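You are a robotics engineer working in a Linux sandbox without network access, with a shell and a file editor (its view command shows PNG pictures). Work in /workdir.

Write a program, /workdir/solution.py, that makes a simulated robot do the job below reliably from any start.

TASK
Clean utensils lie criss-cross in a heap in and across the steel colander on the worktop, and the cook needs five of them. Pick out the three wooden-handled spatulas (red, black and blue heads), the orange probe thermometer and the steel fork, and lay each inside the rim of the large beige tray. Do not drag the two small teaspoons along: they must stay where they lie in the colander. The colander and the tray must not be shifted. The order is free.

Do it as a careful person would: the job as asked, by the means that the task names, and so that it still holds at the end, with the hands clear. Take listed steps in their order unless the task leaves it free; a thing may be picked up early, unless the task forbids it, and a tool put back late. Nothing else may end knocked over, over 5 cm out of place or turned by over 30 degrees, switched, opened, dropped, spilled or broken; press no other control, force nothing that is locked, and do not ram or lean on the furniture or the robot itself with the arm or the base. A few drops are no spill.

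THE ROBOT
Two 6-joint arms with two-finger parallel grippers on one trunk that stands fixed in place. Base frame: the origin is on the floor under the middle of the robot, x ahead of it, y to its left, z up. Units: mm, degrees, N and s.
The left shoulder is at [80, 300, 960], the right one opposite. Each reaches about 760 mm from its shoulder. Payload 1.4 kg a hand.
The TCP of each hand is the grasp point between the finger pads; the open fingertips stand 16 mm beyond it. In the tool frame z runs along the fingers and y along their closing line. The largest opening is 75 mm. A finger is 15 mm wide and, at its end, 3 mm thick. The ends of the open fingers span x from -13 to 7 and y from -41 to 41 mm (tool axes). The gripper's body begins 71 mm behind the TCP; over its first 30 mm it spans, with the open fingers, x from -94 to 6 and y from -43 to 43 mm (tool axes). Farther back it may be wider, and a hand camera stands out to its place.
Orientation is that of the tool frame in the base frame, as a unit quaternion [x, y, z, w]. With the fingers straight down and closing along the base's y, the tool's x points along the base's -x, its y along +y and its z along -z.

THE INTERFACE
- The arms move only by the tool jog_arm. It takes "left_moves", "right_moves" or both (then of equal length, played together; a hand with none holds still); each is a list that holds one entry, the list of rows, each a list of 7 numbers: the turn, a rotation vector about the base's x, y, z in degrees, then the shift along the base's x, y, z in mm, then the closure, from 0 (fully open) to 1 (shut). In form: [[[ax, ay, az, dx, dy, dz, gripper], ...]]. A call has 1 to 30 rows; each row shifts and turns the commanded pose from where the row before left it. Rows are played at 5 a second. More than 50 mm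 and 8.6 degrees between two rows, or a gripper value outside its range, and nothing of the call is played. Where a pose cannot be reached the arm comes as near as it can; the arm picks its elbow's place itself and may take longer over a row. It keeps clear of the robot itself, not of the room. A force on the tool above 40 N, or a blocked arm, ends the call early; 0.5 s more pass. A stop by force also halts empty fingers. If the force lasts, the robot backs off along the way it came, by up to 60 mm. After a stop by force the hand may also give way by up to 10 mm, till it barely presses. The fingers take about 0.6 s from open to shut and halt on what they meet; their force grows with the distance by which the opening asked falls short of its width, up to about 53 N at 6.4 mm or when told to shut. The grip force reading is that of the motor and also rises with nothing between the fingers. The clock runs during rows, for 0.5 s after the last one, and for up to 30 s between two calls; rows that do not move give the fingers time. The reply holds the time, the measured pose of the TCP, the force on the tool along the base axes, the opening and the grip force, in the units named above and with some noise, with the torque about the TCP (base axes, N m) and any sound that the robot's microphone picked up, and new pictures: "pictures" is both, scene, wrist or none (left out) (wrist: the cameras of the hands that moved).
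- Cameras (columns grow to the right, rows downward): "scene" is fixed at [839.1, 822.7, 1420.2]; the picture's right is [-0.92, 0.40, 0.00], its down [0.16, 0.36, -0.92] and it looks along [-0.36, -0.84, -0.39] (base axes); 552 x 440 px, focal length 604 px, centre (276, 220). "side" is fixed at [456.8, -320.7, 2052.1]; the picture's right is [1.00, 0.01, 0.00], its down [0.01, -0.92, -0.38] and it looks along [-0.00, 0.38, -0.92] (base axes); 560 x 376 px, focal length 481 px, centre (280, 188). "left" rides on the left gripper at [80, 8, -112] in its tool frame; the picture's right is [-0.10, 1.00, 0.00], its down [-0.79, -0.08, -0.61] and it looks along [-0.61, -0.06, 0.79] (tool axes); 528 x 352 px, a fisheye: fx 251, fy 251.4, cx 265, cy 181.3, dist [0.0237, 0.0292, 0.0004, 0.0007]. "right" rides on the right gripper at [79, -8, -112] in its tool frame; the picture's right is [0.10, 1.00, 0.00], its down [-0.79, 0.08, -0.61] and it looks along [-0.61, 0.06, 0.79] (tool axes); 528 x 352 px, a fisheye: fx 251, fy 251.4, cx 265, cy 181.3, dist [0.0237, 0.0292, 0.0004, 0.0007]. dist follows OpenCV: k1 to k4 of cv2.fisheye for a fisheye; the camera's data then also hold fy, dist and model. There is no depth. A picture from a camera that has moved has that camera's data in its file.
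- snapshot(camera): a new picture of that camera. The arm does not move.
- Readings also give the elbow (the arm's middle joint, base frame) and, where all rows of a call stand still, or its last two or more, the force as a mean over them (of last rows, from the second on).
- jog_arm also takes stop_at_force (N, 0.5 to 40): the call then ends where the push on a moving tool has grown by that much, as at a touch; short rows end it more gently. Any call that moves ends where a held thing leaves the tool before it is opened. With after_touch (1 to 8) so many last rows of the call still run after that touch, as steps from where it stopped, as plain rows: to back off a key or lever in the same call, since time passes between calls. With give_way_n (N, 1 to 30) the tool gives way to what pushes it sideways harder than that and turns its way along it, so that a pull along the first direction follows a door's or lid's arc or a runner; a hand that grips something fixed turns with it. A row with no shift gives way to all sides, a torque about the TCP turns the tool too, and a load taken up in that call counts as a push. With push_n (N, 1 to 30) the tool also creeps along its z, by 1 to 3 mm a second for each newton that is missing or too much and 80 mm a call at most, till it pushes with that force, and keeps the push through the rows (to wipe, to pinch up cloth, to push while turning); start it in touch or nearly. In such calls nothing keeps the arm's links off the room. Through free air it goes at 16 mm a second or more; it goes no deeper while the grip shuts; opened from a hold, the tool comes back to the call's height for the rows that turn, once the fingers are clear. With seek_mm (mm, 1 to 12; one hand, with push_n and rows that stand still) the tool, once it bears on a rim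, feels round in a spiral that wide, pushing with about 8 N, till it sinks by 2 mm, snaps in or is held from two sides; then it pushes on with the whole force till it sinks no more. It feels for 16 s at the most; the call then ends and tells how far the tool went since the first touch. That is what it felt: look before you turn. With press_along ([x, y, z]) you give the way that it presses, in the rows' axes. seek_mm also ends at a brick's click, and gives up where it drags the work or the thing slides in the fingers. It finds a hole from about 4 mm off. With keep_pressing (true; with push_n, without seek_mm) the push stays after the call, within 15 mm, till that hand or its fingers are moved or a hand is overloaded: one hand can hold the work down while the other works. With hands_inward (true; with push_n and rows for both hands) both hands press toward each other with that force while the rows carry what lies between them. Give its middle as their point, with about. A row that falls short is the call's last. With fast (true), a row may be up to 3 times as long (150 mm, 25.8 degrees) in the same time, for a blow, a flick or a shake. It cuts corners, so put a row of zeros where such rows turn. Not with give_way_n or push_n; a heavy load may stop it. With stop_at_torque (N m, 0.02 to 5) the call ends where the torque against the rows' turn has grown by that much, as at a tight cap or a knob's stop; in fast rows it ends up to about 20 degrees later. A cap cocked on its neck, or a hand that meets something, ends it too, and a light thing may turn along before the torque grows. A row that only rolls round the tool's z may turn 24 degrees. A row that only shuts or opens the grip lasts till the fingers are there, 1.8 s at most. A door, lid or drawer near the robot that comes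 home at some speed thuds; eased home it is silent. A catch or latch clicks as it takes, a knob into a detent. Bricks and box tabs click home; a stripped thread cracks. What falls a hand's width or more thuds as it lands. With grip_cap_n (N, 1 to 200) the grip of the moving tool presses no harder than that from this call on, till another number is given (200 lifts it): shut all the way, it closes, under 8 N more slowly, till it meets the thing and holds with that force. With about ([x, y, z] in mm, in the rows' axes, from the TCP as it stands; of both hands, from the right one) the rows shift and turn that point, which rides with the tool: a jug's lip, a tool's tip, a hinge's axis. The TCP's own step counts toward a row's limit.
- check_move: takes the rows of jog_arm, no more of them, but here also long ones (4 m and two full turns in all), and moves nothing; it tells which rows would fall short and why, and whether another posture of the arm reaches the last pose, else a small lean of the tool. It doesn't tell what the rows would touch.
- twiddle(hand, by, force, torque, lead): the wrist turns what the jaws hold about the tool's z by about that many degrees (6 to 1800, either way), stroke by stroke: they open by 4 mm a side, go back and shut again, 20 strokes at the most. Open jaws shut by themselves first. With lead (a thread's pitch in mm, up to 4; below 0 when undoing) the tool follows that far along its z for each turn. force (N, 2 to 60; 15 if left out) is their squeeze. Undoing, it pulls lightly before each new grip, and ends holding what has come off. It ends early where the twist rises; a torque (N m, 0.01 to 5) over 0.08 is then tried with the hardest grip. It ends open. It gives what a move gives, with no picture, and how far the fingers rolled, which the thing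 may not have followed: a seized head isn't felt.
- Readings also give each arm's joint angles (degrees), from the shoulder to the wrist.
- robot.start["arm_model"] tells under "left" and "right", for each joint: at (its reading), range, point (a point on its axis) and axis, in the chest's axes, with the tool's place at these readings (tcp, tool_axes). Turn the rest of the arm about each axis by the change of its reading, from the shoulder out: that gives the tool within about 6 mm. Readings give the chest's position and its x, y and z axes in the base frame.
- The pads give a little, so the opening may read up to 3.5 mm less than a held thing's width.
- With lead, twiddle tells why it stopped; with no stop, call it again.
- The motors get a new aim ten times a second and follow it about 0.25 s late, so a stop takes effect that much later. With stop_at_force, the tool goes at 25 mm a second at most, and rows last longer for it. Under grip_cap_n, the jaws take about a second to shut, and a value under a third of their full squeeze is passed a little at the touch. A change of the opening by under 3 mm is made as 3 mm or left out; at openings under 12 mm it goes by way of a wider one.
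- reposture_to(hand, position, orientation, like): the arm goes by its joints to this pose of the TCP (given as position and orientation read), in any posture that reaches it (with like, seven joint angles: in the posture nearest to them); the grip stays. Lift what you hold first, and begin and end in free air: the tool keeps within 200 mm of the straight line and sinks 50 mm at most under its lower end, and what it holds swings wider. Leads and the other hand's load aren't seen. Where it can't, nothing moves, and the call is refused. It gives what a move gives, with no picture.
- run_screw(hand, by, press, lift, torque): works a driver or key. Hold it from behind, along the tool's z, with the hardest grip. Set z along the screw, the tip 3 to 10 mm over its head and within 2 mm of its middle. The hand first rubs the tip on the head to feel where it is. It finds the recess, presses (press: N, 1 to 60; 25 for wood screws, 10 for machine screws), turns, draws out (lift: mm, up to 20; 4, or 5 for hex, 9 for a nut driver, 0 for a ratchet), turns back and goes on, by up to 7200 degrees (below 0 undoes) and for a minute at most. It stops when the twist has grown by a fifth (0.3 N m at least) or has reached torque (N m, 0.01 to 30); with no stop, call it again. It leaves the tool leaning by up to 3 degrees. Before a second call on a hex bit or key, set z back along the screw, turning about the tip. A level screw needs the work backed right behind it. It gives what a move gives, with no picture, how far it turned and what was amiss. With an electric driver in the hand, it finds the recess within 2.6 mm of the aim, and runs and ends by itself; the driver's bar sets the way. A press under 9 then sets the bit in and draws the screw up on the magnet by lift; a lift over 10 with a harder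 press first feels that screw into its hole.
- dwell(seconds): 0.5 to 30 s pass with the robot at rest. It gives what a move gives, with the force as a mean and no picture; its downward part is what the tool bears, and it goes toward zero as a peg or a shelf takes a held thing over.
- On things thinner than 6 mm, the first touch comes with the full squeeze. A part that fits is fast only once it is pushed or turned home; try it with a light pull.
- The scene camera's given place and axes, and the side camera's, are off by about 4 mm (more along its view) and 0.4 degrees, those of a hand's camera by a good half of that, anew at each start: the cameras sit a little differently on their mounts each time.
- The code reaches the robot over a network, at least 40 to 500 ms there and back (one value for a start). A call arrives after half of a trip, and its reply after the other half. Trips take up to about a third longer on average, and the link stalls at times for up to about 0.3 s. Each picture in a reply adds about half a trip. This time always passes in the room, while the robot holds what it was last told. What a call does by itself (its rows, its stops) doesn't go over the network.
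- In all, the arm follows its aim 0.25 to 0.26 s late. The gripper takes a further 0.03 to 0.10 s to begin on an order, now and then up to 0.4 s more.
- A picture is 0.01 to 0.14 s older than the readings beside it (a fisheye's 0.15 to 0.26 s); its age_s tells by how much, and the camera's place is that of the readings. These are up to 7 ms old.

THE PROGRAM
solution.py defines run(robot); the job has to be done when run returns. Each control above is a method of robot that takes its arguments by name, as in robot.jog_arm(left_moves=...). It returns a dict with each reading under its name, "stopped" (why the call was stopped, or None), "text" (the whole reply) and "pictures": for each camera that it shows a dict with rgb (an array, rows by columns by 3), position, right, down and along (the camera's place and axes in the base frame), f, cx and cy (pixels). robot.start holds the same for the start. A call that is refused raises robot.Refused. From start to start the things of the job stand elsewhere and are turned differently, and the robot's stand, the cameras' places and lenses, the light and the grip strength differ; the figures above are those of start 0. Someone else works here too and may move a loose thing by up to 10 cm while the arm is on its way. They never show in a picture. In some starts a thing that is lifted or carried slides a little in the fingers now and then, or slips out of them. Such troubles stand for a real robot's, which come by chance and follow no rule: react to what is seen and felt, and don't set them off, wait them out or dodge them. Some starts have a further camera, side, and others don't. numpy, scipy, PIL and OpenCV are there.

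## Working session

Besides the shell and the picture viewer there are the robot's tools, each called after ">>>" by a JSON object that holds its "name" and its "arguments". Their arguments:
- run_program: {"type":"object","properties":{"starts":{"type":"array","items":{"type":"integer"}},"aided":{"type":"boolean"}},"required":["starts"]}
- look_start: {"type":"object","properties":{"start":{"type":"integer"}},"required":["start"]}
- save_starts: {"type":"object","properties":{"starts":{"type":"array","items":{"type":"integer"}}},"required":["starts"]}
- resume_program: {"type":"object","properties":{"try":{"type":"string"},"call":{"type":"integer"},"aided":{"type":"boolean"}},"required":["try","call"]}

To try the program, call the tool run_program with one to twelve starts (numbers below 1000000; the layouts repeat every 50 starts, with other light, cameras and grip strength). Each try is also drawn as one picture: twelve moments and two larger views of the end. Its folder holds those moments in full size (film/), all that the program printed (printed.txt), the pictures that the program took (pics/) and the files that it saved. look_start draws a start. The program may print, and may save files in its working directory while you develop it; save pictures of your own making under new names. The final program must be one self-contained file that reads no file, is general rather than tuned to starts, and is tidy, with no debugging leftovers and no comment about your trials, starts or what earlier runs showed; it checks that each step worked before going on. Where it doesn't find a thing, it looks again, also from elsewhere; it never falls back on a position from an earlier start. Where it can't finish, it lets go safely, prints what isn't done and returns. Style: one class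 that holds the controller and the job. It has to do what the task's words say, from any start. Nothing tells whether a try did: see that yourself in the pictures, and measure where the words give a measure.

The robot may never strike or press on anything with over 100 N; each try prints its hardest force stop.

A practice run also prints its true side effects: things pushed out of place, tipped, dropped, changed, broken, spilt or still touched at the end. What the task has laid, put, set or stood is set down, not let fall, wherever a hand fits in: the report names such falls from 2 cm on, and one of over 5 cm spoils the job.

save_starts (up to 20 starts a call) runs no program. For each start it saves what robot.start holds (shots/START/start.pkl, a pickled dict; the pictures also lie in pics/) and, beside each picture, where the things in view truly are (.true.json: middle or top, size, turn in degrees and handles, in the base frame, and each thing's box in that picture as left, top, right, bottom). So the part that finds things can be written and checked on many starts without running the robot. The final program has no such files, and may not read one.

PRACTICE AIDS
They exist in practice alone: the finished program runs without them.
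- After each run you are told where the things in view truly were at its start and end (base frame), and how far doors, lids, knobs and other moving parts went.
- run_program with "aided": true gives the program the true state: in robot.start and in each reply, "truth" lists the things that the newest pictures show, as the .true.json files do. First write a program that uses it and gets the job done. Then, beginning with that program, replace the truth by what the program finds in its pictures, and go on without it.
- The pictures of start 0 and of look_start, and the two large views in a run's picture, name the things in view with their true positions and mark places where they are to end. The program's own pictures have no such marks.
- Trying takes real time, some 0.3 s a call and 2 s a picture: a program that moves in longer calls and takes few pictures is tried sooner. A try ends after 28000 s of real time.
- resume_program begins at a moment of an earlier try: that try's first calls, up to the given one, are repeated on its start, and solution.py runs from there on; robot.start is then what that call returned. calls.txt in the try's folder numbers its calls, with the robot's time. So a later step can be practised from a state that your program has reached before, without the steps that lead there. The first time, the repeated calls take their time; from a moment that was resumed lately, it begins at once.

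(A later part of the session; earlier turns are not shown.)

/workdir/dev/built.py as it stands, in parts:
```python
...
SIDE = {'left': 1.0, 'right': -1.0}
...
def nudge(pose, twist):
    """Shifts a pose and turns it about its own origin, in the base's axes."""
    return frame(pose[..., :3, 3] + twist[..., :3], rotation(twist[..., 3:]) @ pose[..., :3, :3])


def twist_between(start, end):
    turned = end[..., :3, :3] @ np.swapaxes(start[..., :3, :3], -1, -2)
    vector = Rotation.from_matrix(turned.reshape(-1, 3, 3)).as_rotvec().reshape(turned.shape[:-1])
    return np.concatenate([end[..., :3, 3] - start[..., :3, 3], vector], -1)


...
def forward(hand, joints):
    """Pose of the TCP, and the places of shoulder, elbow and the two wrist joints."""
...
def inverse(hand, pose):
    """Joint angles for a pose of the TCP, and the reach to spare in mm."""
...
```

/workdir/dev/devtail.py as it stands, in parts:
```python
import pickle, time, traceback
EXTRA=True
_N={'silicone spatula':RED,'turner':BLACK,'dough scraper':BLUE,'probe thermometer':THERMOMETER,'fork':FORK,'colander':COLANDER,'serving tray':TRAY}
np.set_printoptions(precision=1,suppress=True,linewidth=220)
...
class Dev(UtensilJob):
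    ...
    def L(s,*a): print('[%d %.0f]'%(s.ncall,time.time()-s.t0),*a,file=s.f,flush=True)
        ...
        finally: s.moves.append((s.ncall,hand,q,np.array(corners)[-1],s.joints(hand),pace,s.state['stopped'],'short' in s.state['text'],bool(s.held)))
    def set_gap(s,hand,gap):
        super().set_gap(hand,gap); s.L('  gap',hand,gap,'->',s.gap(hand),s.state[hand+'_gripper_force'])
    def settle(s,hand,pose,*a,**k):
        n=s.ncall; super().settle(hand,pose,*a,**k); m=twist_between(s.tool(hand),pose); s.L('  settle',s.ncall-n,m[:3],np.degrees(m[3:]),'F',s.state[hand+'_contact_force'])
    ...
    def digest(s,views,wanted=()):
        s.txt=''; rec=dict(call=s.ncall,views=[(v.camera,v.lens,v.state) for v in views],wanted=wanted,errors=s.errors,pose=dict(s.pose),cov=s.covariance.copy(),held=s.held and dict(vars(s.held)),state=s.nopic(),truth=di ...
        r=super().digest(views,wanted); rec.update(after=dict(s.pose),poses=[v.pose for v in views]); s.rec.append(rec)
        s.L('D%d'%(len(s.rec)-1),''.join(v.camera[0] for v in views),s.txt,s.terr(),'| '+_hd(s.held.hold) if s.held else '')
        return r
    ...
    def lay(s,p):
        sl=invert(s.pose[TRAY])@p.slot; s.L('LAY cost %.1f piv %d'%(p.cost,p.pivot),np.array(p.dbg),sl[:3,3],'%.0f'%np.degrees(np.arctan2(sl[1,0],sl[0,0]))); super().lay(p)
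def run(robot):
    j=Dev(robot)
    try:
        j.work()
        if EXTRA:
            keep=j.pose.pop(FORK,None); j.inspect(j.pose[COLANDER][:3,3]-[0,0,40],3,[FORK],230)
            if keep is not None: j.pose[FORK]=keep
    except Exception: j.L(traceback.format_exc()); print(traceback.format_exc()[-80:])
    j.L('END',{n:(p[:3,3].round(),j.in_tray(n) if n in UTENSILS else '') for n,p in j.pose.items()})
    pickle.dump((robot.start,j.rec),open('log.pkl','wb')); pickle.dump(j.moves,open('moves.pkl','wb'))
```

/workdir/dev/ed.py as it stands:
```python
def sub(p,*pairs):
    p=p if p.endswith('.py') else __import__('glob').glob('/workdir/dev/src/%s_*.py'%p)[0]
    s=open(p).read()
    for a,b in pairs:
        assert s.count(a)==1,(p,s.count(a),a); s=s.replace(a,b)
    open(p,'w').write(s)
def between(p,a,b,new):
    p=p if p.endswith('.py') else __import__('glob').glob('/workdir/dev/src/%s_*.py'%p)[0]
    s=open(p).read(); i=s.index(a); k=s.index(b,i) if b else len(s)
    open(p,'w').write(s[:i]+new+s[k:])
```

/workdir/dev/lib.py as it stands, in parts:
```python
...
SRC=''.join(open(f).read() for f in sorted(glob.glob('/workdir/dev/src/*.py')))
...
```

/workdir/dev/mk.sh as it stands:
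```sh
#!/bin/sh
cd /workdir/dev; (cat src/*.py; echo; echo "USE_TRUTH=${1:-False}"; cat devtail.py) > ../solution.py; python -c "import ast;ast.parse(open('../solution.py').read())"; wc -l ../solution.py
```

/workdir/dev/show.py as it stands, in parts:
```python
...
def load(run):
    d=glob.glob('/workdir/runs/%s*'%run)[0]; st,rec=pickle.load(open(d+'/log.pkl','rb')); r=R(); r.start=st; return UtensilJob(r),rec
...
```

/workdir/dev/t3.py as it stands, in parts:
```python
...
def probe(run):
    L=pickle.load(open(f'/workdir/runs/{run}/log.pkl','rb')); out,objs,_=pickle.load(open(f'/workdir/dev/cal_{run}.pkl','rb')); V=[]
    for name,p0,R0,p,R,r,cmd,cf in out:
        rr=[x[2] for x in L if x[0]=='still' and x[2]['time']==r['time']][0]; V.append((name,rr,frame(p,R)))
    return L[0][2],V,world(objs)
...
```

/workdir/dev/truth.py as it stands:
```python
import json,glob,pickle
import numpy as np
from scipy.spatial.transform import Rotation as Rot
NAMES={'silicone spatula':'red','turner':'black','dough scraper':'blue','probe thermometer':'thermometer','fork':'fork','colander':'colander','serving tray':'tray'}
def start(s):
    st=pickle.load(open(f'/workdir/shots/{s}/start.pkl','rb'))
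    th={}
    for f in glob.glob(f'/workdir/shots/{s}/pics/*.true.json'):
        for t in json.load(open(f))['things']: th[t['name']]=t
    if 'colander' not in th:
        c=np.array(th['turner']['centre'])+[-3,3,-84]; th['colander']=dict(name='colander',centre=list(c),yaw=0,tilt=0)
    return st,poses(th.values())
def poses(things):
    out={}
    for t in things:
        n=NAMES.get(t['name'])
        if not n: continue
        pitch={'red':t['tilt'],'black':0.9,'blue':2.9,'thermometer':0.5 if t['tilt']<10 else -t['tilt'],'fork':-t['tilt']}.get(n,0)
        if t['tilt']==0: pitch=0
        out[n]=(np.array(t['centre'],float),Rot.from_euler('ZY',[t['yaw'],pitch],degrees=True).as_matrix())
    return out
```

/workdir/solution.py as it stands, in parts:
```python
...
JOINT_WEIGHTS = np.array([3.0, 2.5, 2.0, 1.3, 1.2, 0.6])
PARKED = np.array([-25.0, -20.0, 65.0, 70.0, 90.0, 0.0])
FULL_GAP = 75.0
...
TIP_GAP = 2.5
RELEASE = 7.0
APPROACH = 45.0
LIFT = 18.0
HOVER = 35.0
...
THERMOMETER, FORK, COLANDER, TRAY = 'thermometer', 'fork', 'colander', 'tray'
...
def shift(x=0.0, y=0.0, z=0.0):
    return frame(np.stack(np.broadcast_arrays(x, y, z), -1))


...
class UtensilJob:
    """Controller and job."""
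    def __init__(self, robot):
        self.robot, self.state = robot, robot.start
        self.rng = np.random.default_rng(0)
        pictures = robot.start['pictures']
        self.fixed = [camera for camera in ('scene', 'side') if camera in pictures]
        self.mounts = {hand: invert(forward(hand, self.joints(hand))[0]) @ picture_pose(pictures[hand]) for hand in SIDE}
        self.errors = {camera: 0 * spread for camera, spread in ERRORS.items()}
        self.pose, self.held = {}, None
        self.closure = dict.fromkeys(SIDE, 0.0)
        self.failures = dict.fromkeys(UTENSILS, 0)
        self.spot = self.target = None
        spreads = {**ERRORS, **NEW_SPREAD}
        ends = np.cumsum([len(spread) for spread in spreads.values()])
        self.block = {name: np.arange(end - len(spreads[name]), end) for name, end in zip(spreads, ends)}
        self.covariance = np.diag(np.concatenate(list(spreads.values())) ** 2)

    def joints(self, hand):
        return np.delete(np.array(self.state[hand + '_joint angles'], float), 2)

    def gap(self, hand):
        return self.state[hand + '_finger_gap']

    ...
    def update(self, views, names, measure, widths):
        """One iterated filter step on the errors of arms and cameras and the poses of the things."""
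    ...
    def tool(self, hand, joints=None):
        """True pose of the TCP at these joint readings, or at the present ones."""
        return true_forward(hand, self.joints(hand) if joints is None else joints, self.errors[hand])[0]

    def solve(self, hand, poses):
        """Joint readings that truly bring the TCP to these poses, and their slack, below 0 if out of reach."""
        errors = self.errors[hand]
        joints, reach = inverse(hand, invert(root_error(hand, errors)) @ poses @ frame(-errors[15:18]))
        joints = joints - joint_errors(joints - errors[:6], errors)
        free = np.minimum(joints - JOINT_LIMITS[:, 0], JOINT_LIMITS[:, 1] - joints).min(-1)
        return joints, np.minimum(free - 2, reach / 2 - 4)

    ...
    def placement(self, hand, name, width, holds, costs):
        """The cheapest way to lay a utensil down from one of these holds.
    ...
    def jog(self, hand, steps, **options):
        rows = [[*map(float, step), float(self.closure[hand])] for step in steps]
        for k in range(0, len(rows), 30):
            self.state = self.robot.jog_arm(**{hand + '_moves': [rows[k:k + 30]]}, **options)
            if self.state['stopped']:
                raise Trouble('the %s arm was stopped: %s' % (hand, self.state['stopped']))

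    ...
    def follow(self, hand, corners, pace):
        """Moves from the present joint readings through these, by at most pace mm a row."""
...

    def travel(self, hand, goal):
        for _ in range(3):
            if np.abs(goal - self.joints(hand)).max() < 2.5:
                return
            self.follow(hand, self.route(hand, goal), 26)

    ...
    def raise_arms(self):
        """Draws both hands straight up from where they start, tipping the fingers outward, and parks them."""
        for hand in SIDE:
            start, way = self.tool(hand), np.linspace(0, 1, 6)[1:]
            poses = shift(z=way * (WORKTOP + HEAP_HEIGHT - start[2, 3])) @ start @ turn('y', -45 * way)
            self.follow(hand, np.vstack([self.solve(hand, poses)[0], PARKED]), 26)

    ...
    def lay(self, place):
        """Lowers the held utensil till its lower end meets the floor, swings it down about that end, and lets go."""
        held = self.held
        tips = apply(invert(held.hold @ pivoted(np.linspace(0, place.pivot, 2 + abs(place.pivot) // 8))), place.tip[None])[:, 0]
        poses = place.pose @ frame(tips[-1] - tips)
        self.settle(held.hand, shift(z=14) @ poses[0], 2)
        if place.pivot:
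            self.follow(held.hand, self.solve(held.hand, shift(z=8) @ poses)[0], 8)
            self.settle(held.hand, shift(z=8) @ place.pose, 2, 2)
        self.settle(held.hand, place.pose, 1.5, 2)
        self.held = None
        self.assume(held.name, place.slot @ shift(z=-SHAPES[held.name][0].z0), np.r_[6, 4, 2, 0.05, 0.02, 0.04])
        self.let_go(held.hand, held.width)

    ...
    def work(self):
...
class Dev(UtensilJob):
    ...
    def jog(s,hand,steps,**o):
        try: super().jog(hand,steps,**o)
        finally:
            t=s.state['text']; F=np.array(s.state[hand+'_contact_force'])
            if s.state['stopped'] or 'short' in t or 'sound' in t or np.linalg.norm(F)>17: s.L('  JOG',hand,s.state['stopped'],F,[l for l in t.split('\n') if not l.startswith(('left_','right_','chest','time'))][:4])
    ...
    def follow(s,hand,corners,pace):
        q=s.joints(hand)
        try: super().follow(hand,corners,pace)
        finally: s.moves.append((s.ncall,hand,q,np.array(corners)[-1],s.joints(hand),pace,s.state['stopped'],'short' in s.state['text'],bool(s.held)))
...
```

```bash
cd /workdir/dev; cat > fr.py <<'E'
from lib import *
import matplotlib
E
python -c "import matplotlib" 2>&1 | tail -1; cat > fr.py <<'E'
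from lib import *
# command (joint space) rebuilt by summing the steps, against the readings
for run in ('008_start8','008_start36'):
  M=pickle.load(open('/workdir/runs/%s/moves.pkl'%run,'rb'))
  for hand in ('left',):
    C=None; n=0
    for call,h,q0,g,q1,pace,st,short,held in M:
        if h!=hand: continue
        A,B=forward(h,q0)[0],forward(h,g)[0]
        if C is None: C=A
        C=nudge(C,twist_between(A,B)); qc=inverse(h,C)[0]
        if 85<call<135 or call>375 and call<400: print(run[4:],call,pace,'want',g-q0,'miss',g-q1,'lead',qc-q1,(B-forward(h,q1)[0])[:3,3].round(1))
E
python fr.py | sed 's/  */ /g' | cut -c1-200 | head -42
```

```text
ModuleNotFoundError: No module named 'matplotlib'
start8 92 26 want [ -4.09 5.9 -2.85 -16.39 3.57 74.51] miss [-0.29 0.1 0.05 -0.49 0.57 0.81] lead [-0.23 0.75 -0.89 0.2 0.29 0.43] [2.3 2.8 0.1]
start8 93 8 want [-0.29 0.1 0.05 -0.49 0.57 0.81] miss [ 0.11 0.1 0.05 -0.09 0.17 0.11] lead [-0.12 0.86 -0.86 0.13 0.46 0.55] [ 0.1 -0.8 -0.9]
start8 98 8 want [-1.52 0.76 3.82 -5.42 -0.53 -1.41] miss [-0.02 -0.04 1.02 -0.62 -0.33 -0.81] lead [-0.12 0.84 0.12 -0.48 0.04 -0.25] [ 0.3 -0.4 -4.8]
start8 99 8 want [-0.02 -0.04 1.02 -0.62 -0.33 -0.81] miss [ 0.08 -0.34 0.22 -0.02 -0.33 -0.01] lead [-0.04 0.51 0.31 -0.49 -0.28 -0.26] [-1.3 -1.1 1.3]
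start8 104 8 want [-1.07 0.74 2.45 -3.94 -0.73 -1.26] miss [-0.17 0.04 0.25 -0.34 -0.13 -0.06] lead [-0.21 0.63 0.43 -0.76 -0.4 -0.32] [ 1.1 1. -1.4]
start8 105 8 want [-0.17 0.04 0.25 -0.34 -0.13 -0.06] miss [ 0.03 -0.06 0.05 -0.04 -0.03 0.14] lead [-0.18 0.58 0.47 -0.8 -0.42 -0.18] [-0.2 -0.3 0.1]
start8 107 5 want [-0.01 1.53 -6.63 5.1 -0.01 -0.01] miss [-0.01 0.03 -1.03 0.1 -0.01 -0.01] lead [-0.09 0.53 -0.73 -0.25 0.07 -0.09] [ 1.4 -0.6 6.3]
start8 112 26 want [ 22.97 8.52 -3.16 -20.54 -22.39 -41.35] miss [ 0.47 0.52 -1.16 -0.34 0.31 -0.55] lead [ 0.16 1. -1.84 -0.53 -0.12 -0.55] [-0.7 -5.6 5.2]
start8 134 8 want [ 0.62 -10.39 11.53 -1.11 0.54 0.3 ] miss [ 0.02 -0.89 0.13 0.39 0.24 0.3 ] lead [ 0.18 -0.24 -1.04 0.55 0.13 0.25] [-2. 3. 6.6]
start36 87 26 want [-73.1 -47.1 -63.1 144.4 -17. -74.7] miss [ 1.5 -1.1 2.1 -0.9 1.8 0.5] lead [-0.86 0.69 -1.54 1.02 -1.05 0.17] [-0.3 -2.3 -4.3]
start36 110 26 want [ 48.84 56.82 -25.74 1.02 22.4 -112.6 ] miss [ 0.14 -0.38 1.96 -1.78 0.3 -0.8 ] lead [ 0.26 0.67 -0.33 -0.25 0.73 -0.2 ] [ 2.6 -1.9 -3.8]
start36 118 26 want [-10.11 -5.56 18.3 -35.54 -17.88 65.1 ] miss [-0.61 -0.96 0.5 -0.74 -0.68 0.8 ] lead [-0.38 -0.59 -0.04 -0.2 -0.33 0.51] [-0.3 4. 7.5]
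start36 119 8 want [-0.61 -0.96 0.5 -0.74 -0.68 0.8 ] miss [ 0.19 -0.26 -0.3 0.26 0.12 -0.3 ] lead [-0.19 -0.81 -0.41 0.09 -0.2 0.23] [-1. -1.3 4.1]
start36 120 8 want [ 0.19 -0.26 -0.3 0.26 0.12 -0.3 ] miss [ 0.09 0.14 -0.3 0.26 0.02 -0.2 ] lead [-0.09 -0.64 -0.76 0.37 -0.19 0.02] [-0. -0.8 0.1]
start36 125 8 want [-0.93 3.29 -0.91 -2.36 -0.74 -0.69] miss [-0.13 1.69 -0.61 -0.26 0.16 -0.39] lead [-0.23 1.02 -1.13 -0. -0.05 -0.36] [ 5.6 1. -11.5]
start36 126 8 want [-0.13 1.69 -0.61 -0.26 0.16 -0.39] miss [ 0.07 -0.11 0.09 0.34 0.16 0.01] lead [-0.16 0.95 -1.13 0.39 0.11 -0.35] [-1.4 -0. -0.5]
start36 131 8 want [-0.14 0.37 -0.13 0.06 -0.06 -0.11] miss [-0.14 -0.33 0.57 -0.24 -0.06 0.09] lead [-0.3 0.62 -0.57 0.16 -0.04 -0.26] [-0.8 1.5 -0.1]
start36 132 8 want [-0.79 2.33 -1.03 -1.33 -0.6 -0.26] miss [ 0.11 -0.17 0.17 -0.73 -0.1 0.24] lead [-0.18 0.5 -0.51 -0.51 -0.13 -0.01] [ 1.2 -1.8 2.7]
start36 133 8 want [ 0.11 -0.17 0.17 -0.73 -0.1 0.24] miss [ 0.11 -0.17 0.47 -0.13 0. 0.04] lead [-0.06 0.34 -0.05 -0.63 -0.13 0.03] [-0.9 -1.1 -1.3]
start36 134 8 want [ 0.11 -0.17 0.47 -0.13 0. 0.04] miss [ 0.01 -0.07 0.27 0.37 -0.1 0.04] lead [-0.05 0.27 0.22 -0.26 -0.22 0.07] [-1.6 -0.2 -2.5]
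start36 381 26 want [ 7.31 6.73 -12.4 6.25 37.34 93.77] miss [ 0.31 0.43 -0.5 0.85 0.34 0.27] lead [ 0.18 0.9 -1.25 1.06 0.32 0.27] [-1.6 -2.2 -2.9]
start36 382 8 want [ 0.31 0.43 -0.5 0.85 0.34 0.27] miss [ 0.01 0.33 -0.3 0.25 -0.06 -0.13] lead [ 0.19 1.25 -1.6 1.32 0.26 0.15] [ 0.2 -0.2 -1.7]
start36 387 8 want [ 0.03 0.89 4.09 -4.71 -0.1 -0.1 ] miss [ 0.03 -0.21 0.99 -1.11 -0.1 -0.1 ] lead [ 0.22 1.01 -0.56 0.19 0.15 0.05] [ 1.6 -0.6 -1.8]
start36 392 8 want [ 0.07 -0.21 1.71 -1.87 -0.02 -0.23] miss [-0.03 -0.41 -0.69 0.63 0.08 -0.13] lead [ 0.18 0.62 -1.28 0.83 0.23 -0.09] [-1.1 0.7 7. ]
start36 393 8 want [-0.03 -0.41 -0.69 0.63 0.08 -0.13] miss [-0.03 -0.51 -0.09 0.03 -0.32 -0.03] lead [ 0.15 0.12 -1.4 0.88 -0.09 -0.12] [-0.6 -0.5 5.5]
start36 394 8 want [-0.04 0.42 2.02 -3.02 -0.33 -0.04] miss [-0.04 0.62 0.22 -0.32 0.07 0.06] lead [ 0.1 0.64 -0.98 0.46 -0.02 -0.06] [ 1.3 0.5 -6.8]
start36 395 8 want [-0.04 0.62 0.22 -0.32 0.07 0.06] miss [-0.04 0.32 0.32 -0.22 -0.03 0.06] lead [ 0.06 0.96 -0.66 0.24 -0.05 0. ] [ 0.4 0.3 -4.7]
start36 396 8 want [-0.04 0.32 0.32 -0.22 -0.03 0.06] miss [-0.04 0.02 0.32 0.18 -0.03 0.06] lead [ 0.01 1. -0.37 0.44 -0.08 0.06] [-1.4 0.4 -2.8]
start36 399 8 want [-0.01 -1.75 -6.78 8.56 -0.01 -0.01] miss [-0.01 -1.05 -1.28 0.46 -0.11 -0.11] lead [-0.1 -0.51 -1.34 1.23 0.41 0.06] [-0.9 -0.1 17.2]
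```

```bash
cd /workdir/dev; cat > fr.py <<'E'
from lib import *
allr=[[] for _ in range(6)]
for f in sorted(glob.glob('/workdir/runs/008*/moves.pkl')):
  M=pickle.load(open(f,'rb'))
  for hand in SIDE:
    prev=None; rev=[[] for _ in range(6)]; same=[[] for _ in range(6)]
    for call,h,q0,g,q1,pace,st,short,held in M:
        if h!=hand: continue
        d=q1-q0
        if prev is not None and pace<=8 and not short and not st:
            for k in range(6):
                if abs(prev[k])>0.25 and 0.25<abs(d[k])<8:
                    (rev if prev[k]*d[k]<0 else same)[k].append((g-q1)[k]*np.sign(d[k]))
        prev=d if pace<=8 else None
    print(f.split('/')[-2][4:],hand[0],'rev',' '.join('%.2f±%.2f'%(np.median(r),np.std(r)) if len(r)>2 else '    -    ' for r in rev),'| same',' '.join('%.2f±%.2f'%(np.median(r),np.std(r)) if len(r)>2 else '-' for r in same))
E
python fr.py
```

```text
start14 l rev     -         -         -         -         -         -     | same - - -0.37±0.66 -0.30±0.66 - -0.04±0.25
start14 r rev     -         -     0.07±0.89 0.85±0.83     -         -     | same - -0.09±0.30 0.06±0.63 -0.16±0.48 -0.59±0.73 -0.02±0.28
start19 l rev     -         -         -         -         -         -     | same - - - - - -
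start19 r rev     -     0.41±0.70 0.58±0.75 0.08±0.76     -         -     | same - -0.32±0.32 -0.17±0.45 -0.10±0.48 -0.37±0.86 0.08±0.24
start36 l rev     -         -     0.22±0.97 -0.13±0.55     -         -     | same - -0.17±0.28 -0.52±0.66 -0.36±0.33 - -
start36 r rev     -         -     0.74±0.41     -         -         -     | same - -0.00±0.14 -0.19±0.31 -0.10±0.33 -0.14±0.24 0.06±0.11
start4 l rev     -         -     0.42±0.55 0.12±0.84     -         -     | same - - -0.26±0.84 -0.47±0.46 - -0.23±0.16
start4 r rev     -         -     0.65±0.35 -0.15±1.25     -         -     | same - -0.10±0.19 -0.23±0.43 -0.43±1.16 - -
start40 l rev     -         -         -         -         -         -     | same - - - -0.11±0.19 - -
start40 r rev     -         -     0.96±0.90 -0.42±0.20     -         -     | same - -0.46±0.44 -0.18±0.54 -0.31±0.55 - -
start8 l rev     -         -         -         -         -         -     | same 0.02±0.11 -0.09±0.33 - 0.30±0.27 - -
start8 r rev     -     1.07±0.69 0.53±1.29 0.33±1.02     -         -     | same -0.09±0.06 -0.08±0.20 -0.10±0.45 -0.17±0.42 -0.21±0.15 -0.09±0.12
```

```bash
cd /workdir/dev; cat > probe_tail.py <<'E'

import pickle
def run(robot):
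    j=UtensilJob(robot); j.raise_arms(); h='left'; out=[]
    q=np.array([-20,40,45,40,90,0.]); j.follow(h,[q],26); qc=q.copy()
    def go(d,n,tag):
        nonlocal qc
        P=forward(h,np.linspace(qc,qc+d,n+1))[0]; st=twist_between(P[:-1],P[1:]); qc=qc+d
        j.jog(h,np.c_[np.degrees(st[:,3:]),st[:,:3]]); a=j.joints(h)
        b=None
        if tag>1: j.state=robot.dwell(seconds=1.5); b=j.joints(h)
        out.append((tag,d,n,qc.copy(),a,b))
    m=np.array([1,1,-1,1,1,1.])
    for s in [.3]*5+[-.3]*9+[.3]*8: go(m*s,1,1)
    for n in (1,2,4,10):
        for s in (2,2,-2,-2): go(m*s,n,2)
    for n in (2,6):
        for s in (1,1,-1,-1): go(np.array([0,.8,3.8,-5.4,0,0])*s,n,3)
        for s in (1,1,-1,-1): go(np.array([0,3.3,-.9,-2.4,0,0])*s,n,3)
    pickle.dump(out,open('probe.pkl','wb'))
E
cat src/*.py probe_tail.py > ../solution.py
```

```text
(no output)
```

>>> {"name": "run_program", "arguments": {"starts": [36], "aided": true}}

```text
start 36: the program ran to its end; ended at 156 s after 89 calls; force stops 0; side effects: none; picture: runs/009_start36/film.png
truly, at the start (base frame, mm): silicone spatula middle [689.0, 209.0, 1085.0], turned 40.0 degrees; serving tray middle [505.0, -138.0, 924.0], turned 0.0 degrees; turner middle [694.0, 207.0, 1072.0], turned 130.0 degrees; dough scraper middle [690.0, 205.0, 1063.0], turned 80.0 degrees; probe thermometer middle [693.0, 211.0, 1048.0], turned 40.0 degrees; fork middle [671.0, 223.0, 996.0], turned 142.0 degrees; dishwasher program dial middle [373.0, -375.0, 777.0], turned to 0.0 degrees (shut 0.0, open 240.0); dishwasher power button middle [382.0, -316.0, 771.0], slid to -0.0 (shut 0.0, open 2.0); washing machine program dial middle [431.0, 202.0, 776.0], turned to -0.0 degrees (shut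 0.0, open 315.0); washing machine soap drawer middle [522.0, 380.0, 770.0], slid to 0.0 (shut 0.0, open 200.0); washing machine power button middle [439.0, 49.0, 760.0], slid to -0.0 (shut 0.0, open 2.0); dishwasher start button middle [382.0, -654.0, 771.0], slid to -0.0 (shut 0.0, open 2.0); washing machine start button middle [439.0, -56.0, 760.0], slid to -0.0 (shut 0.0, open 2.0); coffee capsule middle [674.0, -354.0, 929.0], turned 0.0 degrees; coffee capsule middle [674.0, -400.0, 929.0], turned 0.0 degrees; thermometer button middle [621.0, 151.0, 1059.0], slid to -0.0 (shut 0.0, open 4.0)
truly, at the end (base frame, mm): silicone spatula middle [689.0, 209.0, 1085.0], turned 40.0 degrees; serving tray middle [505.0, -138.0, 924.0], turned 0.0 degrees; turner middle [694.0, 207.0, 1072.0], turned 130.0 degrees; dough scraper middle [690.0, 205.0, 1063.0], turned 80.0 degrees; probe thermometer middle [693.0, 211.0, 1048.0], turned 40.0 degrees; fork middle [671.0, 223.0, 996.0], turned 142.0 degrees; granite board middle [731.0, 278.0, 918.0], turned 0.0 degrees; colander middle [691.0, 210.0, 988.0], turned 0.0 degrees; teaspoon middle [693.0, 211.0, 953.0], turned 20.0 degrees; washing machine soap drawer middle [522.0, 380.0, 770.0], slid to 0.0 (shut 0.0, open 200.0); teaspoon middle [781.0, 210.0, 930.0], turned 110.0 degrees; thermometer button middle [621.0, 151.0, 1059.0], slid to -0.0 (shut 0.0, open 4.0); orange cleaning cloth middle [1013.0, 429.0, 1102.0], its own corners [[962.0, 431.0, 1046.0], [1060.0, 387.0, 1053.0], [1040.0, 458.0, 1050.0], [970.0, 445.0, 1048.0]], 31% lying open; washing-up liquid bottle middle [1015.0, 430.0, 1034.0], turned -80.0 degrees; lid middle [1015.0, 430.0, 1136.0], turned -80.0 degrees; kitchen spray trigger middle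 [1000.0, 341.0, 1076.0], turned to -0.0 degrees (shut 0.0, open 22.0)
truly, parts that move: dishwasher program dial turns from 0 (shut) to 240 (open) degrees: 0 at the start, 0 to 0 on the way, 0 at the end; dishwasher power button slides from 0 (shut) to 2 (open) mm: -0 at the start, -0 to -0 on the way, -0 at the end; washing machine program dial turns from 0 (shut) to 315 (open) degrees: -0 at the start, -0 to -0 on the way, -0 at the end; washing machine soap drawer slides from 0 (shut) to 200 (open) mm: 0 at the start, 0 to 0 on the way, 0 at the end; washing machine power button slides from 0 (shut) to 2 (open) mm: -0 at the start, -0 to -0 on the way, -0 at the end; dishwasher start button slides from 0 (shut) to 2 (open) mm: -0 at the start, -0 to -0 on the way, -0 at the end; washing machine start button slides from 0 (shut) to 2 (open) mm: -0 at the start, -0 to -0 on the way, -0 at the end; thermometer button slides from 0 (shut) to 4 (open) mm: -0 at the start, -0 to -0 on the way, -0 at the end
```

```bash
cd /workdir/dev; python - <<'E'
import pickle,numpy as np
np.set_printoptions(precision=1,suppress=True,linewidth=200)
for t,d,n,qc,a,b in pickle.load(open('/workdir/runs/009_start36/probe.pkl','rb')):
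    print(n,' '.join('%.1f'%x for x in d[1:4]),'|',' '.join('%.1f'%x for x in qc-a),'' if b is None or abs(b-a).max()<.15 else '| '+' '.join('%.1f'%x for x in qc-b))
E
```

```text
1 0.3 -0.3 0.3 | 0.1 0.4 0.3 -0.6 0.4 0.2 
1 0.3 -0.3 0.3 | 0.2 -0.1 1.5 -1.2 0.4 0.0 
1 0.3 -0.3 0.3 | 0.2 0.3 0.1 -0.2 0.5 0.2 
1 0.3 -0.3 0.3 | 0.1 0.3 0.4 -0.7 0.4 0.0 
1 0.3 -0.3 0.3 | 0.3 0.7 -0.3 -0.0 0.7 0.3 
1 -0.3 0.3 -0.3 | 0.1 0.3 0.2 -0.4 0.4 0.0 
1 -0.3 0.3 -0.3 | -0.1 -0.0 0.5 -0.7 0.2 -0.3 
1 -0.3 0.3 -0.3 | -0.3 -0.3 1.0 -1.0 -0.1 -0.6 
1 -0.3 0.3 -0.3 | -0.2 -0.2 0.2 0.0 0.0 -0.3 
1 -0.3 0.3 -0.3 | -0.3 -0.6 0.9 -0.8 -0.1 -0.5 
1 -0.3 0.3 -0.3 | -0.3 -0.8 1.6 -1.2 0.0 -0.3 
1 -0.3 0.3 -0.3 | -0.2 -1.2 2.0 -1.5 0.0 -0.5 
1 -0.3 0.3 -0.3 | -0.4 -1.3 1.7 -1.3 -0.1 -0.4 
1 -0.3 0.3 -0.3 | -0.4 -0.8 0.4 -0.5 -0.3 -0.6 
1 0.3 -0.3 0.3 | -0.1 -0.3 -0.3 0.1 0.0 -0.3 
1 0.3 -0.3 0.3 | 0.0 -0.1 -0.5 0.2 0.3 -0.1 
1 0.3 -0.3 0.3 | 0.2 -0.1 0.5 -0.7 0.5 0.2 
1 0.3 -0.3 0.3 | 0.2 0.2 0.0 -0.2 0.6 -0.1 
1 0.3 -0.3 0.3 | 0.3 0.4 0.2 -0.3 0.7 0.2 
1 0.3 -0.3 0.3 | 0.3 0.4 0.5 -0.4 0.6 -0.1 
1 0.3 -0.3 0.3 | 0.3 0.6 0.2 -0.2 0.6 0.2 
1 0.3 -0.3 0.3 | 0.2 0.4 0.4 -0.5 0.5 0.1 
1 2.0 -2.0 2.0 | 0.2 0.4 0.5 -0.5 0.7 0.2 
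1 2.0 -2.0 2.0 | 0.4 0.8 -0.2 0.2 0.9 0.4 
1 -2.0 2.0 -2.0 | -0.1 -0.6 0.4 -0.6 0.2 -0.5 
1 -2.0 2.0 -2.0 | 0.0 -0.1 -0.8 -0.0 0.1 -0.2 
2 2.0 -2.0 2.0 | 0.2 1.1 -0.6 0.1 0.6 0.3 
2 2.0 -2.0 2.0 | 0.2 1.4 -1.1 0.5 0.7 0.1 
2 -2.0 2.0 -2.0 | -0.2 -0.5 0.9 -1.0 -0.2 -0.5 
2 -2.0 2.0 -2.0 | -0.3 -0.8 0.1 -0.7 -0.3 -0.4 
4 2.0 -2.0 2.0 | 0.3 0.5 0.3 -0.4 0.6 0.3 
4 2.0 -2.0 2.0 | 0.0 0.9 -0.2 0.1 0.3 0.2 
4 -2.0 2.0 -2.0 | -0.1 -0.6 0.2 -0.2 0.2 -0.4 
4 -2.0 2.0 -2.0 | -0.2 -1.1 1.2 -1.2 0.1 -0.2 
10 2.0 -2.0 2.0 | 0.2 0.8 -0.4 0.1 0.6 0.3 
10 2.0 -2.0 2.0 | 0.3 0.6 -0.1 0.2 0.8 0.2 
10 -2.0 2.0 -2.0 | -0.1 -0.8 0.1 -0.3 0.3 -0.5 
10 -2.0 2.0 -2.0 | -0.2 -0.7 0.3 -0.3 -0.0 -0.4 
2 0.8 3.8 -5.4 | -0.2 0.2 1.6 -1.4 -0.0 -0.4 | -0.2 0.2 1.2 -1.3 -0.0 -0.4
2 0.8 3.8 -5.4 | -0.2 0.4 1.5 -1.4 -0.0 -0.3 
2 -0.8 -3.8 5.4 | -0.2 -0.5 -0.4 0.2 -0.0 -0.3 
2 -0.8 -3.8 5.4 | -0.2 -0.5 -0.9 0.9 -0.0 -0.4 
2 3.3 -0.9 -2.4 | -0.2 1.0 -0.6 -0.2 -0.0 -0.4 
2 3.3 -0.9 -2.4 | -0.1 0.5 0.0 -0.8 0.1 -0.3 
2 -3.3 0.9 2.4 | -0.1 -0.9 0.2 0.5 -0.0 -0.3 | -0.1 -0.7 0.0 0.5 -0.0 -0.3
2 -3.3 0.9 2.4 | -0.1 -0.2 -0.6 1.1 -0.0 -0.4 
6 0.8 3.8 -5.4 | -0.1 0.3 1.4 -1.4 -0.0 -0.3 
6 0.8 3.8 -5.4 | 0.0 0.3 0.4 -0.6 0.1 -0.3 
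6 -0.8 -3.8 5.4 | -0.2 -0.4 -1.5 1.2 -0.0 -0.4 
6 -0.8 -3.8 5.4 | -0.1 -0.6 -0.9 0.9 0.1 -0.4 
6 3.3 -0.9 -2.4 | -0.1 1.0 -0.1 -0.6 -0.0 -0.4 
6 3.3 -0.9 -2.4 | -0.1 0.5 0.5 -0.9 0.1 -0.3 
6 -3.3 0.9 2.4 | -0.1 -0.7 0.2 0.4 -0.0 -0.4 
6 -3.3 0.9 2.4 | -0.1 -0.7 -0.2 0.4 -0.0 -0.4 
```

```bash
cd /workdir/dev; python - <<'E'
from lib import *
o=''
for i,(t,d,n,qc,a,b) in enumerate(pickle.load(open('/workdir/runs/009_start36/probe.pkl','rb'))):
    A=forward('left',a)[0]; C=forward('left',qc)[0]; w=twist_between(A,C); s=twist_between(forward('left',qc-d)[0],C); r=np.array([np.cos(.35),np.sin(.35),0])
    o+='%2d step %5.1f %5.1f lead r %4.1f z %5.1f p %4.1f'%(n,s[:3]@r,s[2],w[:3]@r,w[2],(qc-a)[1:4].sum())+('\n' if i%2 else '   ||')
print(o)
E
```

```text
 1 step   0.1  -1.8 lead r  2.1 z  -4.4 p  0.1   || 1 step   0.1  -1.8 lead r  1.1 z  -6.1 p  0.2
 1 step   0.1  -1.8 lead r  1.0 z  -3.2 p  0.2   || 1 step   0.1  -1.8 lead r  2.0 z  -3.8 p -0.0
 1 step   0.1  -1.8 lead r  1.7 z  -4.9 p  0.4   || 1 step  -0.1   1.8 lead r  1.4 z  -3.3 p  0.1
 1 step  -0.1   1.8 lead r  1.4 z  -1.5 p -0.2   || 1 step  -0.1   1.8 lead r  0.9 z  -1.1 p -0.3
 1 step  -0.1   1.8 lead r -0.7 z   0.6 p  0.0   || 1 step  -0.1   1.8 lead r -0.1 z   2.0 p -0.5
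 1 step  -0.2   1.8 lead r -0.5 z   0.2 p -0.4   || 1 step  -0.2   1.8 lead r -1.0 z   2.3 p -0.7
 1 step  -0.2   1.8 lead r -1.4 z   4.9 p -0.9   || 1 step  -0.2   1.8 lead r -0.8 z   6.7 p -0.9
 1 step   0.2  -1.8 lead r -0.4 z   4.9 p -0.5   || 1 step   0.2  -1.8 lead r  0.0 z   4.0 p -0.4
 1 step   0.2  -1.8 lead r  1.1 z  -0.5 p -0.3   || 1 step   0.2  -1.8 lead r  1.0 z  -1.4 p  0.0
 1 step   0.1  -1.8 lead r  1.4 z  -4.6 p  0.3   || 1 step   0.1  -1.8 lead r  1.2 z  -6.4 p  0.5
 1 step   0.1  -1.8 lead r  1.4 z  -6.9 p  0.6   || 1 step   0.1  -1.8 lead r  1.6 z  -5.4 p  0.3
 1 step  -0.0 -11.8 lead r  1.3 z  -6.1 p  0.4   || 1 step  -0.9 -11.7 lead r  0.7 z  -7.2 p  0.8
 1 step   0.9  11.7 lead r  0.3 z   5.0 p -0.8   || 1 step   0.0  11.8 lead r  1.2 z   6.7 p -0.9
 2 step  -0.0 -11.8 lead r  2.5 z  -7.2 p  0.6   || 2 step  -0.9 -11.7 lead r  2.3 z  -7.9 p  0.8
 2 step   0.9  11.7 lead r  0.9 z   1.6 p -0.6   || 2 step   0.0  11.8 lead r  0.7 z   9.4 p -1.4
 4 step  -0.0 -11.8 lead r  1.5 z  -6.0 p  0.4   || 4 step  -0.9 -11.7 lead r  1.4 z  -8.0 p  0.8
 4 step   0.9  11.7 lead r -0.6 z   5.3 p -0.6   || 4 step   0.0  11.8 lead r -0.2 z   6.2 p -1.1
10 step  -0.0 -11.8 lead r  1.6 z  -5.5 p  0.5   ||10 step  -0.9 -11.7 lead r  0.3 z  -5.8 p  0.7
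10 step   0.9  11.7 lead r -0.4 z   8.3 p -1.0   ||10 step   0.0  11.8 lead r -0.8 z   5.8 p -0.7
 2 step  11.0 -19.5 lead r  1.6 z  -9.5 p  0.4   || 2 step   9.3 -19.9 lead r  1.4 z -11.0 p  0.5
 2 step  -9.3  19.9 lead r -0.5 z   7.5 p -0.7   || 2 step -11.0  19.5 lead r -2.0 z   8.8 p -0.5
 2 step  14.3 -20.4 lead r  3.2 z  -5.5 p  0.2   || 2 step  13.3 -21.2 lead r  3.0 z  -3.0 p -0.3
 2 step -13.3  21.2 lead r -3.1 z   6.5 p -0.2   || 2 step -14.3  20.4 lead r -2.7 z   3.1 p  0.3
 6 step  11.0 -19.5 lead r  2.1 z  -9.0 p  0.3   || 6 step   9.3 -19.9 lead r  1.2 z  -4.3 p  0.1
 6 step  -9.3  19.9 lead r -1.1 z  11.4 p -0.7   || 6 step -11.0  19.5 lead r -2.2 z   9.9 p -0.6
 6 step  14.3 -20.4 lead r  3.6 z  -7.9 p  0.3   || 6 step  13.3 -21.2 lead r  2.4 z  -6.3 p  0.1
 6 step -13.3  21.2 lead r -2.6 z   4.7 p -0.1   || 6 step -14.3  20.4 lead r -2.1 z   7.4 p -0.5
```

```bash
cd /workdir/dev; cat > fr2.py <<'E'
from lib import *
from scipy.optimize import least_squares
def res(b,M):
    out=[]; lead={h:np.zeros(6) for h in SIDE}
    for call,h,q0,g,q1,pace,st,short,held in M:
        new=np.clip(lead[h]+g-q0,-b,b); pred=g-(new-lead[h]); lead[h]=new
        if pace<=8 and not short and not st:
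            w=twist_between(forward(h,pred)[0],forward(h,q1)[0]); out.append(w*[1,1,1,150,150,150])
    return np.array(out)
for f in sorted(glob.glob('/workdir/runs/008*/moves.pkl')):
    M=pickle.load(open(f,'rb'))
    for h in SIDE:
        m=[x for x in M if x[1]==h]
        if sum(x[5]<=8 for x in m)<15: continue
        r=least_squares(lambda b:res(b,m).ravel(),[.2,.6,.3,.3,.3,.3],loss='soft_l1',f_scale=2,diff_step=.05,max_nfev=15)
        print(f.split('/')[-2][4:],h[0],len(res(r.x,m)),r.x,'rms0',np.sqrt((res(r.x*0,m)**2).mean(0))[:3],'rms',np.sqrt((res(r.x,m)**2).mean(0))[:3])
E
python fr2.py
```

```text
start14 l 15 [0.11 0.67 0.72 0.36 0.15 0.32] rms0 [1.7  1.11 5.48] rms [1.12 0.64 4.05]
start14 r 62 [0.14 0.82 0.55 0.38 0.18 0.62] rms0 [ 5.27  2.   10.35] rms [4.73 1.5  8.35]
start19 r 89 [0.19 0.64 0.61 0.22 0.29 0.15] rms0 [2.77 1.86 6.55] rms [2.45 1.44 4.14]
start36 l 56 [0.12 0.7  0.3  0.14 0.06 0.27] rms0 [2.11 1.48 5.31] rms [1.49 1.14 4.34]
start36 r 33 [0.22 0.35 0.16 0.07 0.33 0.21] rms0 [0.87 0.71 3.83] rms [0.77 0.74 2.58]
start4 l 26 [0.19 0.45 0.27 0.21 0.4  0.3 ] rms0 [1.44 1.43 5.01] rms [1.32 0.87 4.23]
start4 r 40 [0.1  0.49 0.39 0.42 0.12 0.1 ] rms0 [4.68 1.37 6.46] rms [4.4  1.16 5.57]
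start40 r 45 [0.18 0.67 0.41 0.17 0.37 0.38] rms0 [2.55 1.23 6.29] rms [2.11 0.87 3.42]
start8 l 16 [0.05 0.65 0.37 0.14 0.12 0.28] rms0 [0.92 1.04 4.31] rms [0.68 0.81 1.63]
start8 r 66 [0.18 0.66 0.33 0.24 0.25 0.29] rms0 [4.33 1.01 8.15] rms [4.11 0.86 6.45]
```

```bash
cd /workdir/dev; python - <<'E'
from ed import *
sub('a',("PARKED =","JOINT_PLAY = np.array([0.15, 0.6, 0.33, 0.2, 0.2, 0.25])\nPARKED ="),("RELEASE = 7.0\n","RELEASE = 7.0\nFIRM, LIGHT = 200, 8\n"))
sub('bb',("        self.failures =","        self.lead = {hand: np.zeros(6) for hand in SIDE}\n        self.failures ="))
between('e',"    def set_gap","    def travel",'''    def set_gap(self, hand, gap, force=FIRM):
        self.closure[hand] = 1 - gap / FULL_GAP
        self.jog(hand, np.zeros((3, 6)), grip_cap_n=force)

    def follow(self, hand, corners, pace):
        """Moves from the present joint readings through these, by about pace mm a row.

        Friction keeps a joint behind its command, so the command leads it in the way that it goes."""
        corners = np.vstack([self.joints(hand), corners])
        joints = np.vstack([np.linspace(a, b, 60) for a, b in zip(corners, corners[1:])])
        poses = forward(hand, joints)[0]
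        steps = twist_between(poses[:-1], poses[1:])
        sizes = np.maximum(np.linalg.norm(steps[:, :3], axis=-1), 220 * np.linalg.norm(steps[:, 3:], axis=-1))
        way = np.r_[0, np.cumsum(sizes + 1e-9)]
        marks = np.linspace(0, way[-1], 2 + int(way[-1] / pace))
        joints = np.stack([np.interp(marks, way, angles) for angles in joints.T], -1)
        leads = [self.lead[hand]]
        for change in np.diff(joints, axis=0):
            leads.append(np.clip(leads[-1] + 3 * change, -JOINT_PLAY, JOINT_PLAY))
        self.lead[hand] = leads[-1]
        poses = forward(hand, joints + leads)[0]
        steps = twist_between(poses[:-1], poses[1:])
        self.jog(hand, np.c_[np.degrees(steps[:, 3:]), steps[:, :3]])

''')
sub('f',("""        if place.pivot:
            self.follow(""","""        if place.pivot:
            self.settle(held.hand, shift(z=6) @ poses[0], 2, 2)
            self.set_gap(held.hand, 0, LIGHT)
            self.follow("""))
sub('devtail.py',("""    def set_gap(s,hand,gap):
        super().set_gap(hand,gap);""","""    def set_gap(s,hand,gap,*a):
        super().set_gap(hand,gap,*a);"""),
("rec.update(after=dict(s.pose),","rec.update(post=dict(errors=s.errors,pose=dict(s.pose),covariance=s.covariance.copy(),held=s.held and SimpleNamespace(**vars(s.held)),closure=dict(s.closure),lead=dict(s.lead),target=s.target,failures=dict(s.failures),spot=s.spot),after=dict(s.pose),"),
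("    j=Dev(robot)\n    try:\n        j.work()\n","""    if RESUME:
        import base64
        S=pickle.loads(base64.b64decode(RESUME)); robot.start['pictures']=S.pop('pictures'); st=dict(robot.start); robot.start.update(S.pop('state'))
    j=Dev(robot)
    try:
        if RESUME:
            vars(j).update(S); j.state=robot.dwell(seconds=.5); j.raise_arms=lambda:None; experiment(j)
        else: j.work()
"""),("EXTRA=True\n",""))
E
cat > mk.py <<'E'
# mk.py [run digest exp.py]
from lib import *
import base64
R=''; X='def experiment(j): j.work()\n'
if len(sys.argv)>1:
    st,recs=pickle.load(open(glob.glob('/workdir/runs/%s*/log.pkl'%sys.argv[1])[0],'rb')); k=int(sys.argv[2]); r=recs[k]
    S=r.get('post') or dict(errors=recs[k+1]['errors'],pose=r['after'],covariance=r['cov'],held=r['held'] and SimpleNamespace(**r['held']))
    if 'post' not in r and r['held']: S.update(closure={h:float(h==r['held']['hand']) for h in SIDE},target=r['held']['name'])
    S['pictures']={c:{k:v for k,v in p.items() if k!='rgb'} for c,p in st['pictures'].items()}; S['state']={k:v for k,v in st.items() if 'joint' in k}
    R=base64.b64encode(pickle.dumps(S)).decode(); print('resume at call',r['call'])
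    if len(sys.argv)>3: X=open(sys.argv[3]).read()
open('/workdir/solution.py','w').write(SRC+'\nRESUME=%r\nEXTRA=False\n'%R+X+open('/workdir/dev/devtail.py').read())
E
cat > x1.py <<'E'
def experiment(j):
    jog=j.jog
    def spy(h,st,**o):
        jog(h,st,**o); j.robot.snapshot(camera='side'); t=j.truth
        j.L('   >',j.tool(h)[:3,3],'F',j.state[h+'_contact_force'],j.gap(h),j.state[h+'_gripper_force'],'tray',t[TRAY]['centre'],t[n]['centre'],t[n]['tilt'])
    j.jog=spy; h=j.held; n=h.name
    p=j.placement(h.hand,h.name,h.width,h.hold[None],np.zeros(1)); j.travel(h.hand,j.solve(h.hand,p.hover)[0]); j.lay(p)
E
python mk.py 008_start8 6 x1.py
```

```text
resume at call 67
```

>>> {"name": "resume_program", "arguments": {"try": "008_start8", "call": 67, "aided": true}}

```text
start 8: the program ran to its end; ended at 161 s after 25 calls; force stops 0; side effects: none; picture: runs/010_start8/film.png
truly, at the start (base frame, mm): silicone spatula middle [600.0, 109.0, 1085.0], turned 40.0 degrees; serving tray middle [605.0, -238.0, 924.0], turned 0.0 degrees; turner middle [605.0, 107.0, 1072.0], turned 130.0 degrees; dough scraper middle [601.0, 105.0, 1063.0], turned 80.0 degrees; probe thermometer middle [604.0, 111.0, 1048.0], turned 40.0 degrees; fork middle [582.0, 123.0, 996.0], turned 142.0 degrees; washing machine soap drawer middle [622.0, 280.0, 770.0], slid to 0.0 (shut 0.0, open 200.0); washing machine program dial middle [531.0, 102.0, 776.0], turned to -0.0 degrees (shut 0.0, open 315.0); dishwasher program dial middle [473.0, -475.0, 777.0], turned to 0.0 degrees (shut 0.0, open 240.0); granite board middle [642.0, 178.0, 918.0], turned 0.0 degrees; colander middle [602.0, 110.0, 988.0], turned 0.0 degrees; teaspoon middle [604.0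, 111.0, 953.0], turned 20.0 degrees; washing machine start button middle [539.0, -156.0, 760.0], slid to -0.0 (shut 0.0, open 2.0); thermometer button middle [532.0, 51.0, 1059.0], slid to -0.0 (shut 0.0, open 4.0); teaspoon middle [692.0, 110.0, 930.0], turned 110.0 degrees; washing machine power button middle [539.0, -51.0, 760.0], slid to -0.0 (shut 0.0, open 2.0)
truly, at the end (base frame, mm): silicone spatula middle [608.0, -320.0, 919.0], turned 1.0 degrees; serving tray middle [605.0, -238.0, 924.0], turned 0.0 degrees; turner middle [604.0, 107.0, 1074.0], turned 130.0 degrees; dough scraper middle [601.0, 105.0, 1063.0], turned 80.0 degrees; probe thermometer middle [604.0, 111.0, 1048.0], turned 40.0 degrees; fork middle [582.0, 123.0, 996.0], turned 142.0 degrees; dishwasher power button middle [482.0, -416.0, 771.0], slid to -0.0 (shut 0.0, open 2.0); dishwasher program dial middle [473.0, -475.0, 777.0], turned to 0.0 degrees (shut 0.0, open 240.0); washing machine start button middle [539.0, -156.0, 760.0], slid to -0.0 (shut 0.0, open 2.0); coffee capsule middle [774.0, -454.0, 929.0], turned 0.0 degrees; coffee capsule middle [774.0, -500.0, 929.0], turned 0.0 degrees; coffee capsule middle [820.0, -454.0, 929.0], turned 0.0 degrees; washing machine power button middle [539.0, -51.0, 760.0], slid to -0.0 (shut 0.0, open 2.0); coffee capsule middle [774.0, -546.0, 929.0], turned 0.0 degrees; coffee capsule middle [820.0, -500.0, 929.0], turned 0.0 degrees; capsule dish middle [820.0, -500.0, 916.0], turned 0.0 degrees
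truly, parts that move: washing machine soap drawer slides from 0 (shut) to 200 (open) mm: 0 at the start, 0 to 0 on the way, 0 at the end; washing machine program dial turns from 0 (shut) to 315 (open) degrees: -0 at the start, -0 to -0 on the way, -0 at the end; dishwasher program dial turns from 0 (shut) to 240 (open) degrees: 0 at the start, 0 to 0 on the way, 0 at the end; washing machine start button slides from 0 (shut) to 2 (open) mm: -0 at the start, -0 to -0 on the way, -0 at the end; thermometer button slides from 0 (shut) to 4 (open) mm: -0 at the start, -0 to -0 on the way, -0 at the end; washing machine power button slides from 0 (shut) to 2 (open) mm: -0 at the start, -0 to -0 on the way, -0 at the end; dishwasher power button slides from 0 (shut) to 2 (open) mm: -0 at the start, -0 to -0 on the way, -0 at the end
```

```bash
cd /workdir; ls runs | tail -1; cut -c1-170 runs/010*/log.txt | head -30
```

```text
010_start8
[0 3] LAY cost 4.0 piv 32 [ 0.  13.   3.7  0.3 15.4  8.5] [  0. -80.   0.] -0
[2 8]    > [ 554.7 -329.7 1054.4] F [8.0, -0.6, 4.0] 17.5 59.0 tray [605.0, -238.0, 924.0] [623.0, -322.0, 1021.0] 33
[4 12]    > [ 557.9 -327.7 1052.3] F [5.7, -0.7, 3.5] 17.5 59.1 tray [605.0, -238.0, 924.0] [627.0, -321.0, 1021.0] 32
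[6 16]    > [ 558.6 -331.2 1056.5] F [-1.0, 1.1, -0.4] 17.5 58.3 tray [605.0, -238.0, 924.0] [628.0, -323.0, 1025.0] 32
[8 20]    > [ 557.7 -329.1 1050.8] F [3.1, -0.4, 3.5] 17.5 59.2 tray [605.0, -238.0, 924.0] [626.0, -323.0, 1020.0] 32
[8 20]   settle 8 [ 0.5 -0.3  2.8] [ 0.1 -0.3 -0.2] F [3.1, -0.4, 3.5]
[10 24]    > [ 558.7 -329.2 1048.4] F [3.2, -0.5, 0.6] 17.5 58.9 tray [605.0, -238.0, 924.0] [628.0, -323.0, 1016.0] 32
[12 28]    > [ 557.7 -330.  1044.6] F [5.4, 0.0, 1.7] 17.5 59.0 tray [605.0, -238.0, 924.0] [627.0, -323.0, 1012.0] 32
[12 28]   settle 4 [0.5 0.6 1. ] [ 0.2  0.2 -0.1] F [5.4, 0.0, 1.7]
[14 33]    > [ 557.6 -330.8 1044.6] F [5.4, 0.1, 2.1] 17.9 8.9 tray [605.0, -238.0, 924.0] [626.0, -323.0, 1011.0] 33
[14 33]   gap right 0 -> 17.9 8.9
[16 46]    > [ 531.9 -322.7  943.4] F [0.5, -0.8, 2.3] 17.9 8.6 tray [605.0, -238.0, 924.0] [611.0, -319.0, 939.0] 8
[18 50]    > [ 529.9 -323.   934. ] F [-6.3, 0.7, -1.2] 17.9 9.0 tray [605.0, -238.0, 924.0] [610.0, -319.0, 932.0] 6
[18 50]   settle 2 [-1.8  0.1  0.5] [-0.1  0.2  0.2] F [-6.3, 0.7, -1.2]
[20 54]    > [ 528.3 -323.2  926.9] F [-2.0, 0.7, 0.3] 17.9 9.4 tray [605.0, -238.0, 924.0] [608.0, -319.0, 928.0] 4
[20 54]   settle 2 [-0.1  0.4 -0.4] [ 0.2 -0.  -0.2] F [-2.0, 0.7, 0.3]
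[22 58]    > [ 528.3 -323.2  926.9] F [-0.4, 0.5, 1.4] 24.7 0.0 tray [605.0, -238.0, 924.0] [608.0, -320.0, 919.0] 0
[22 58]   gap right 25.0 -> 24.7 0.0
[24 63]    > [ 510.1 -323.9  964.4] F [0.4, 0.6, -3.2] 24.7 0.0 tray [605.0, -238.0, 924.0] [608.0, -320.0, 919.0] 0
[24 63] END {'red spatula': (array([ 600., -322.,  914.]), np.True_), 'blue spatula': (array([ 598.,  102., 1058.]), np.False_), 'black spatula': (array([ 601.,  104., 10
```

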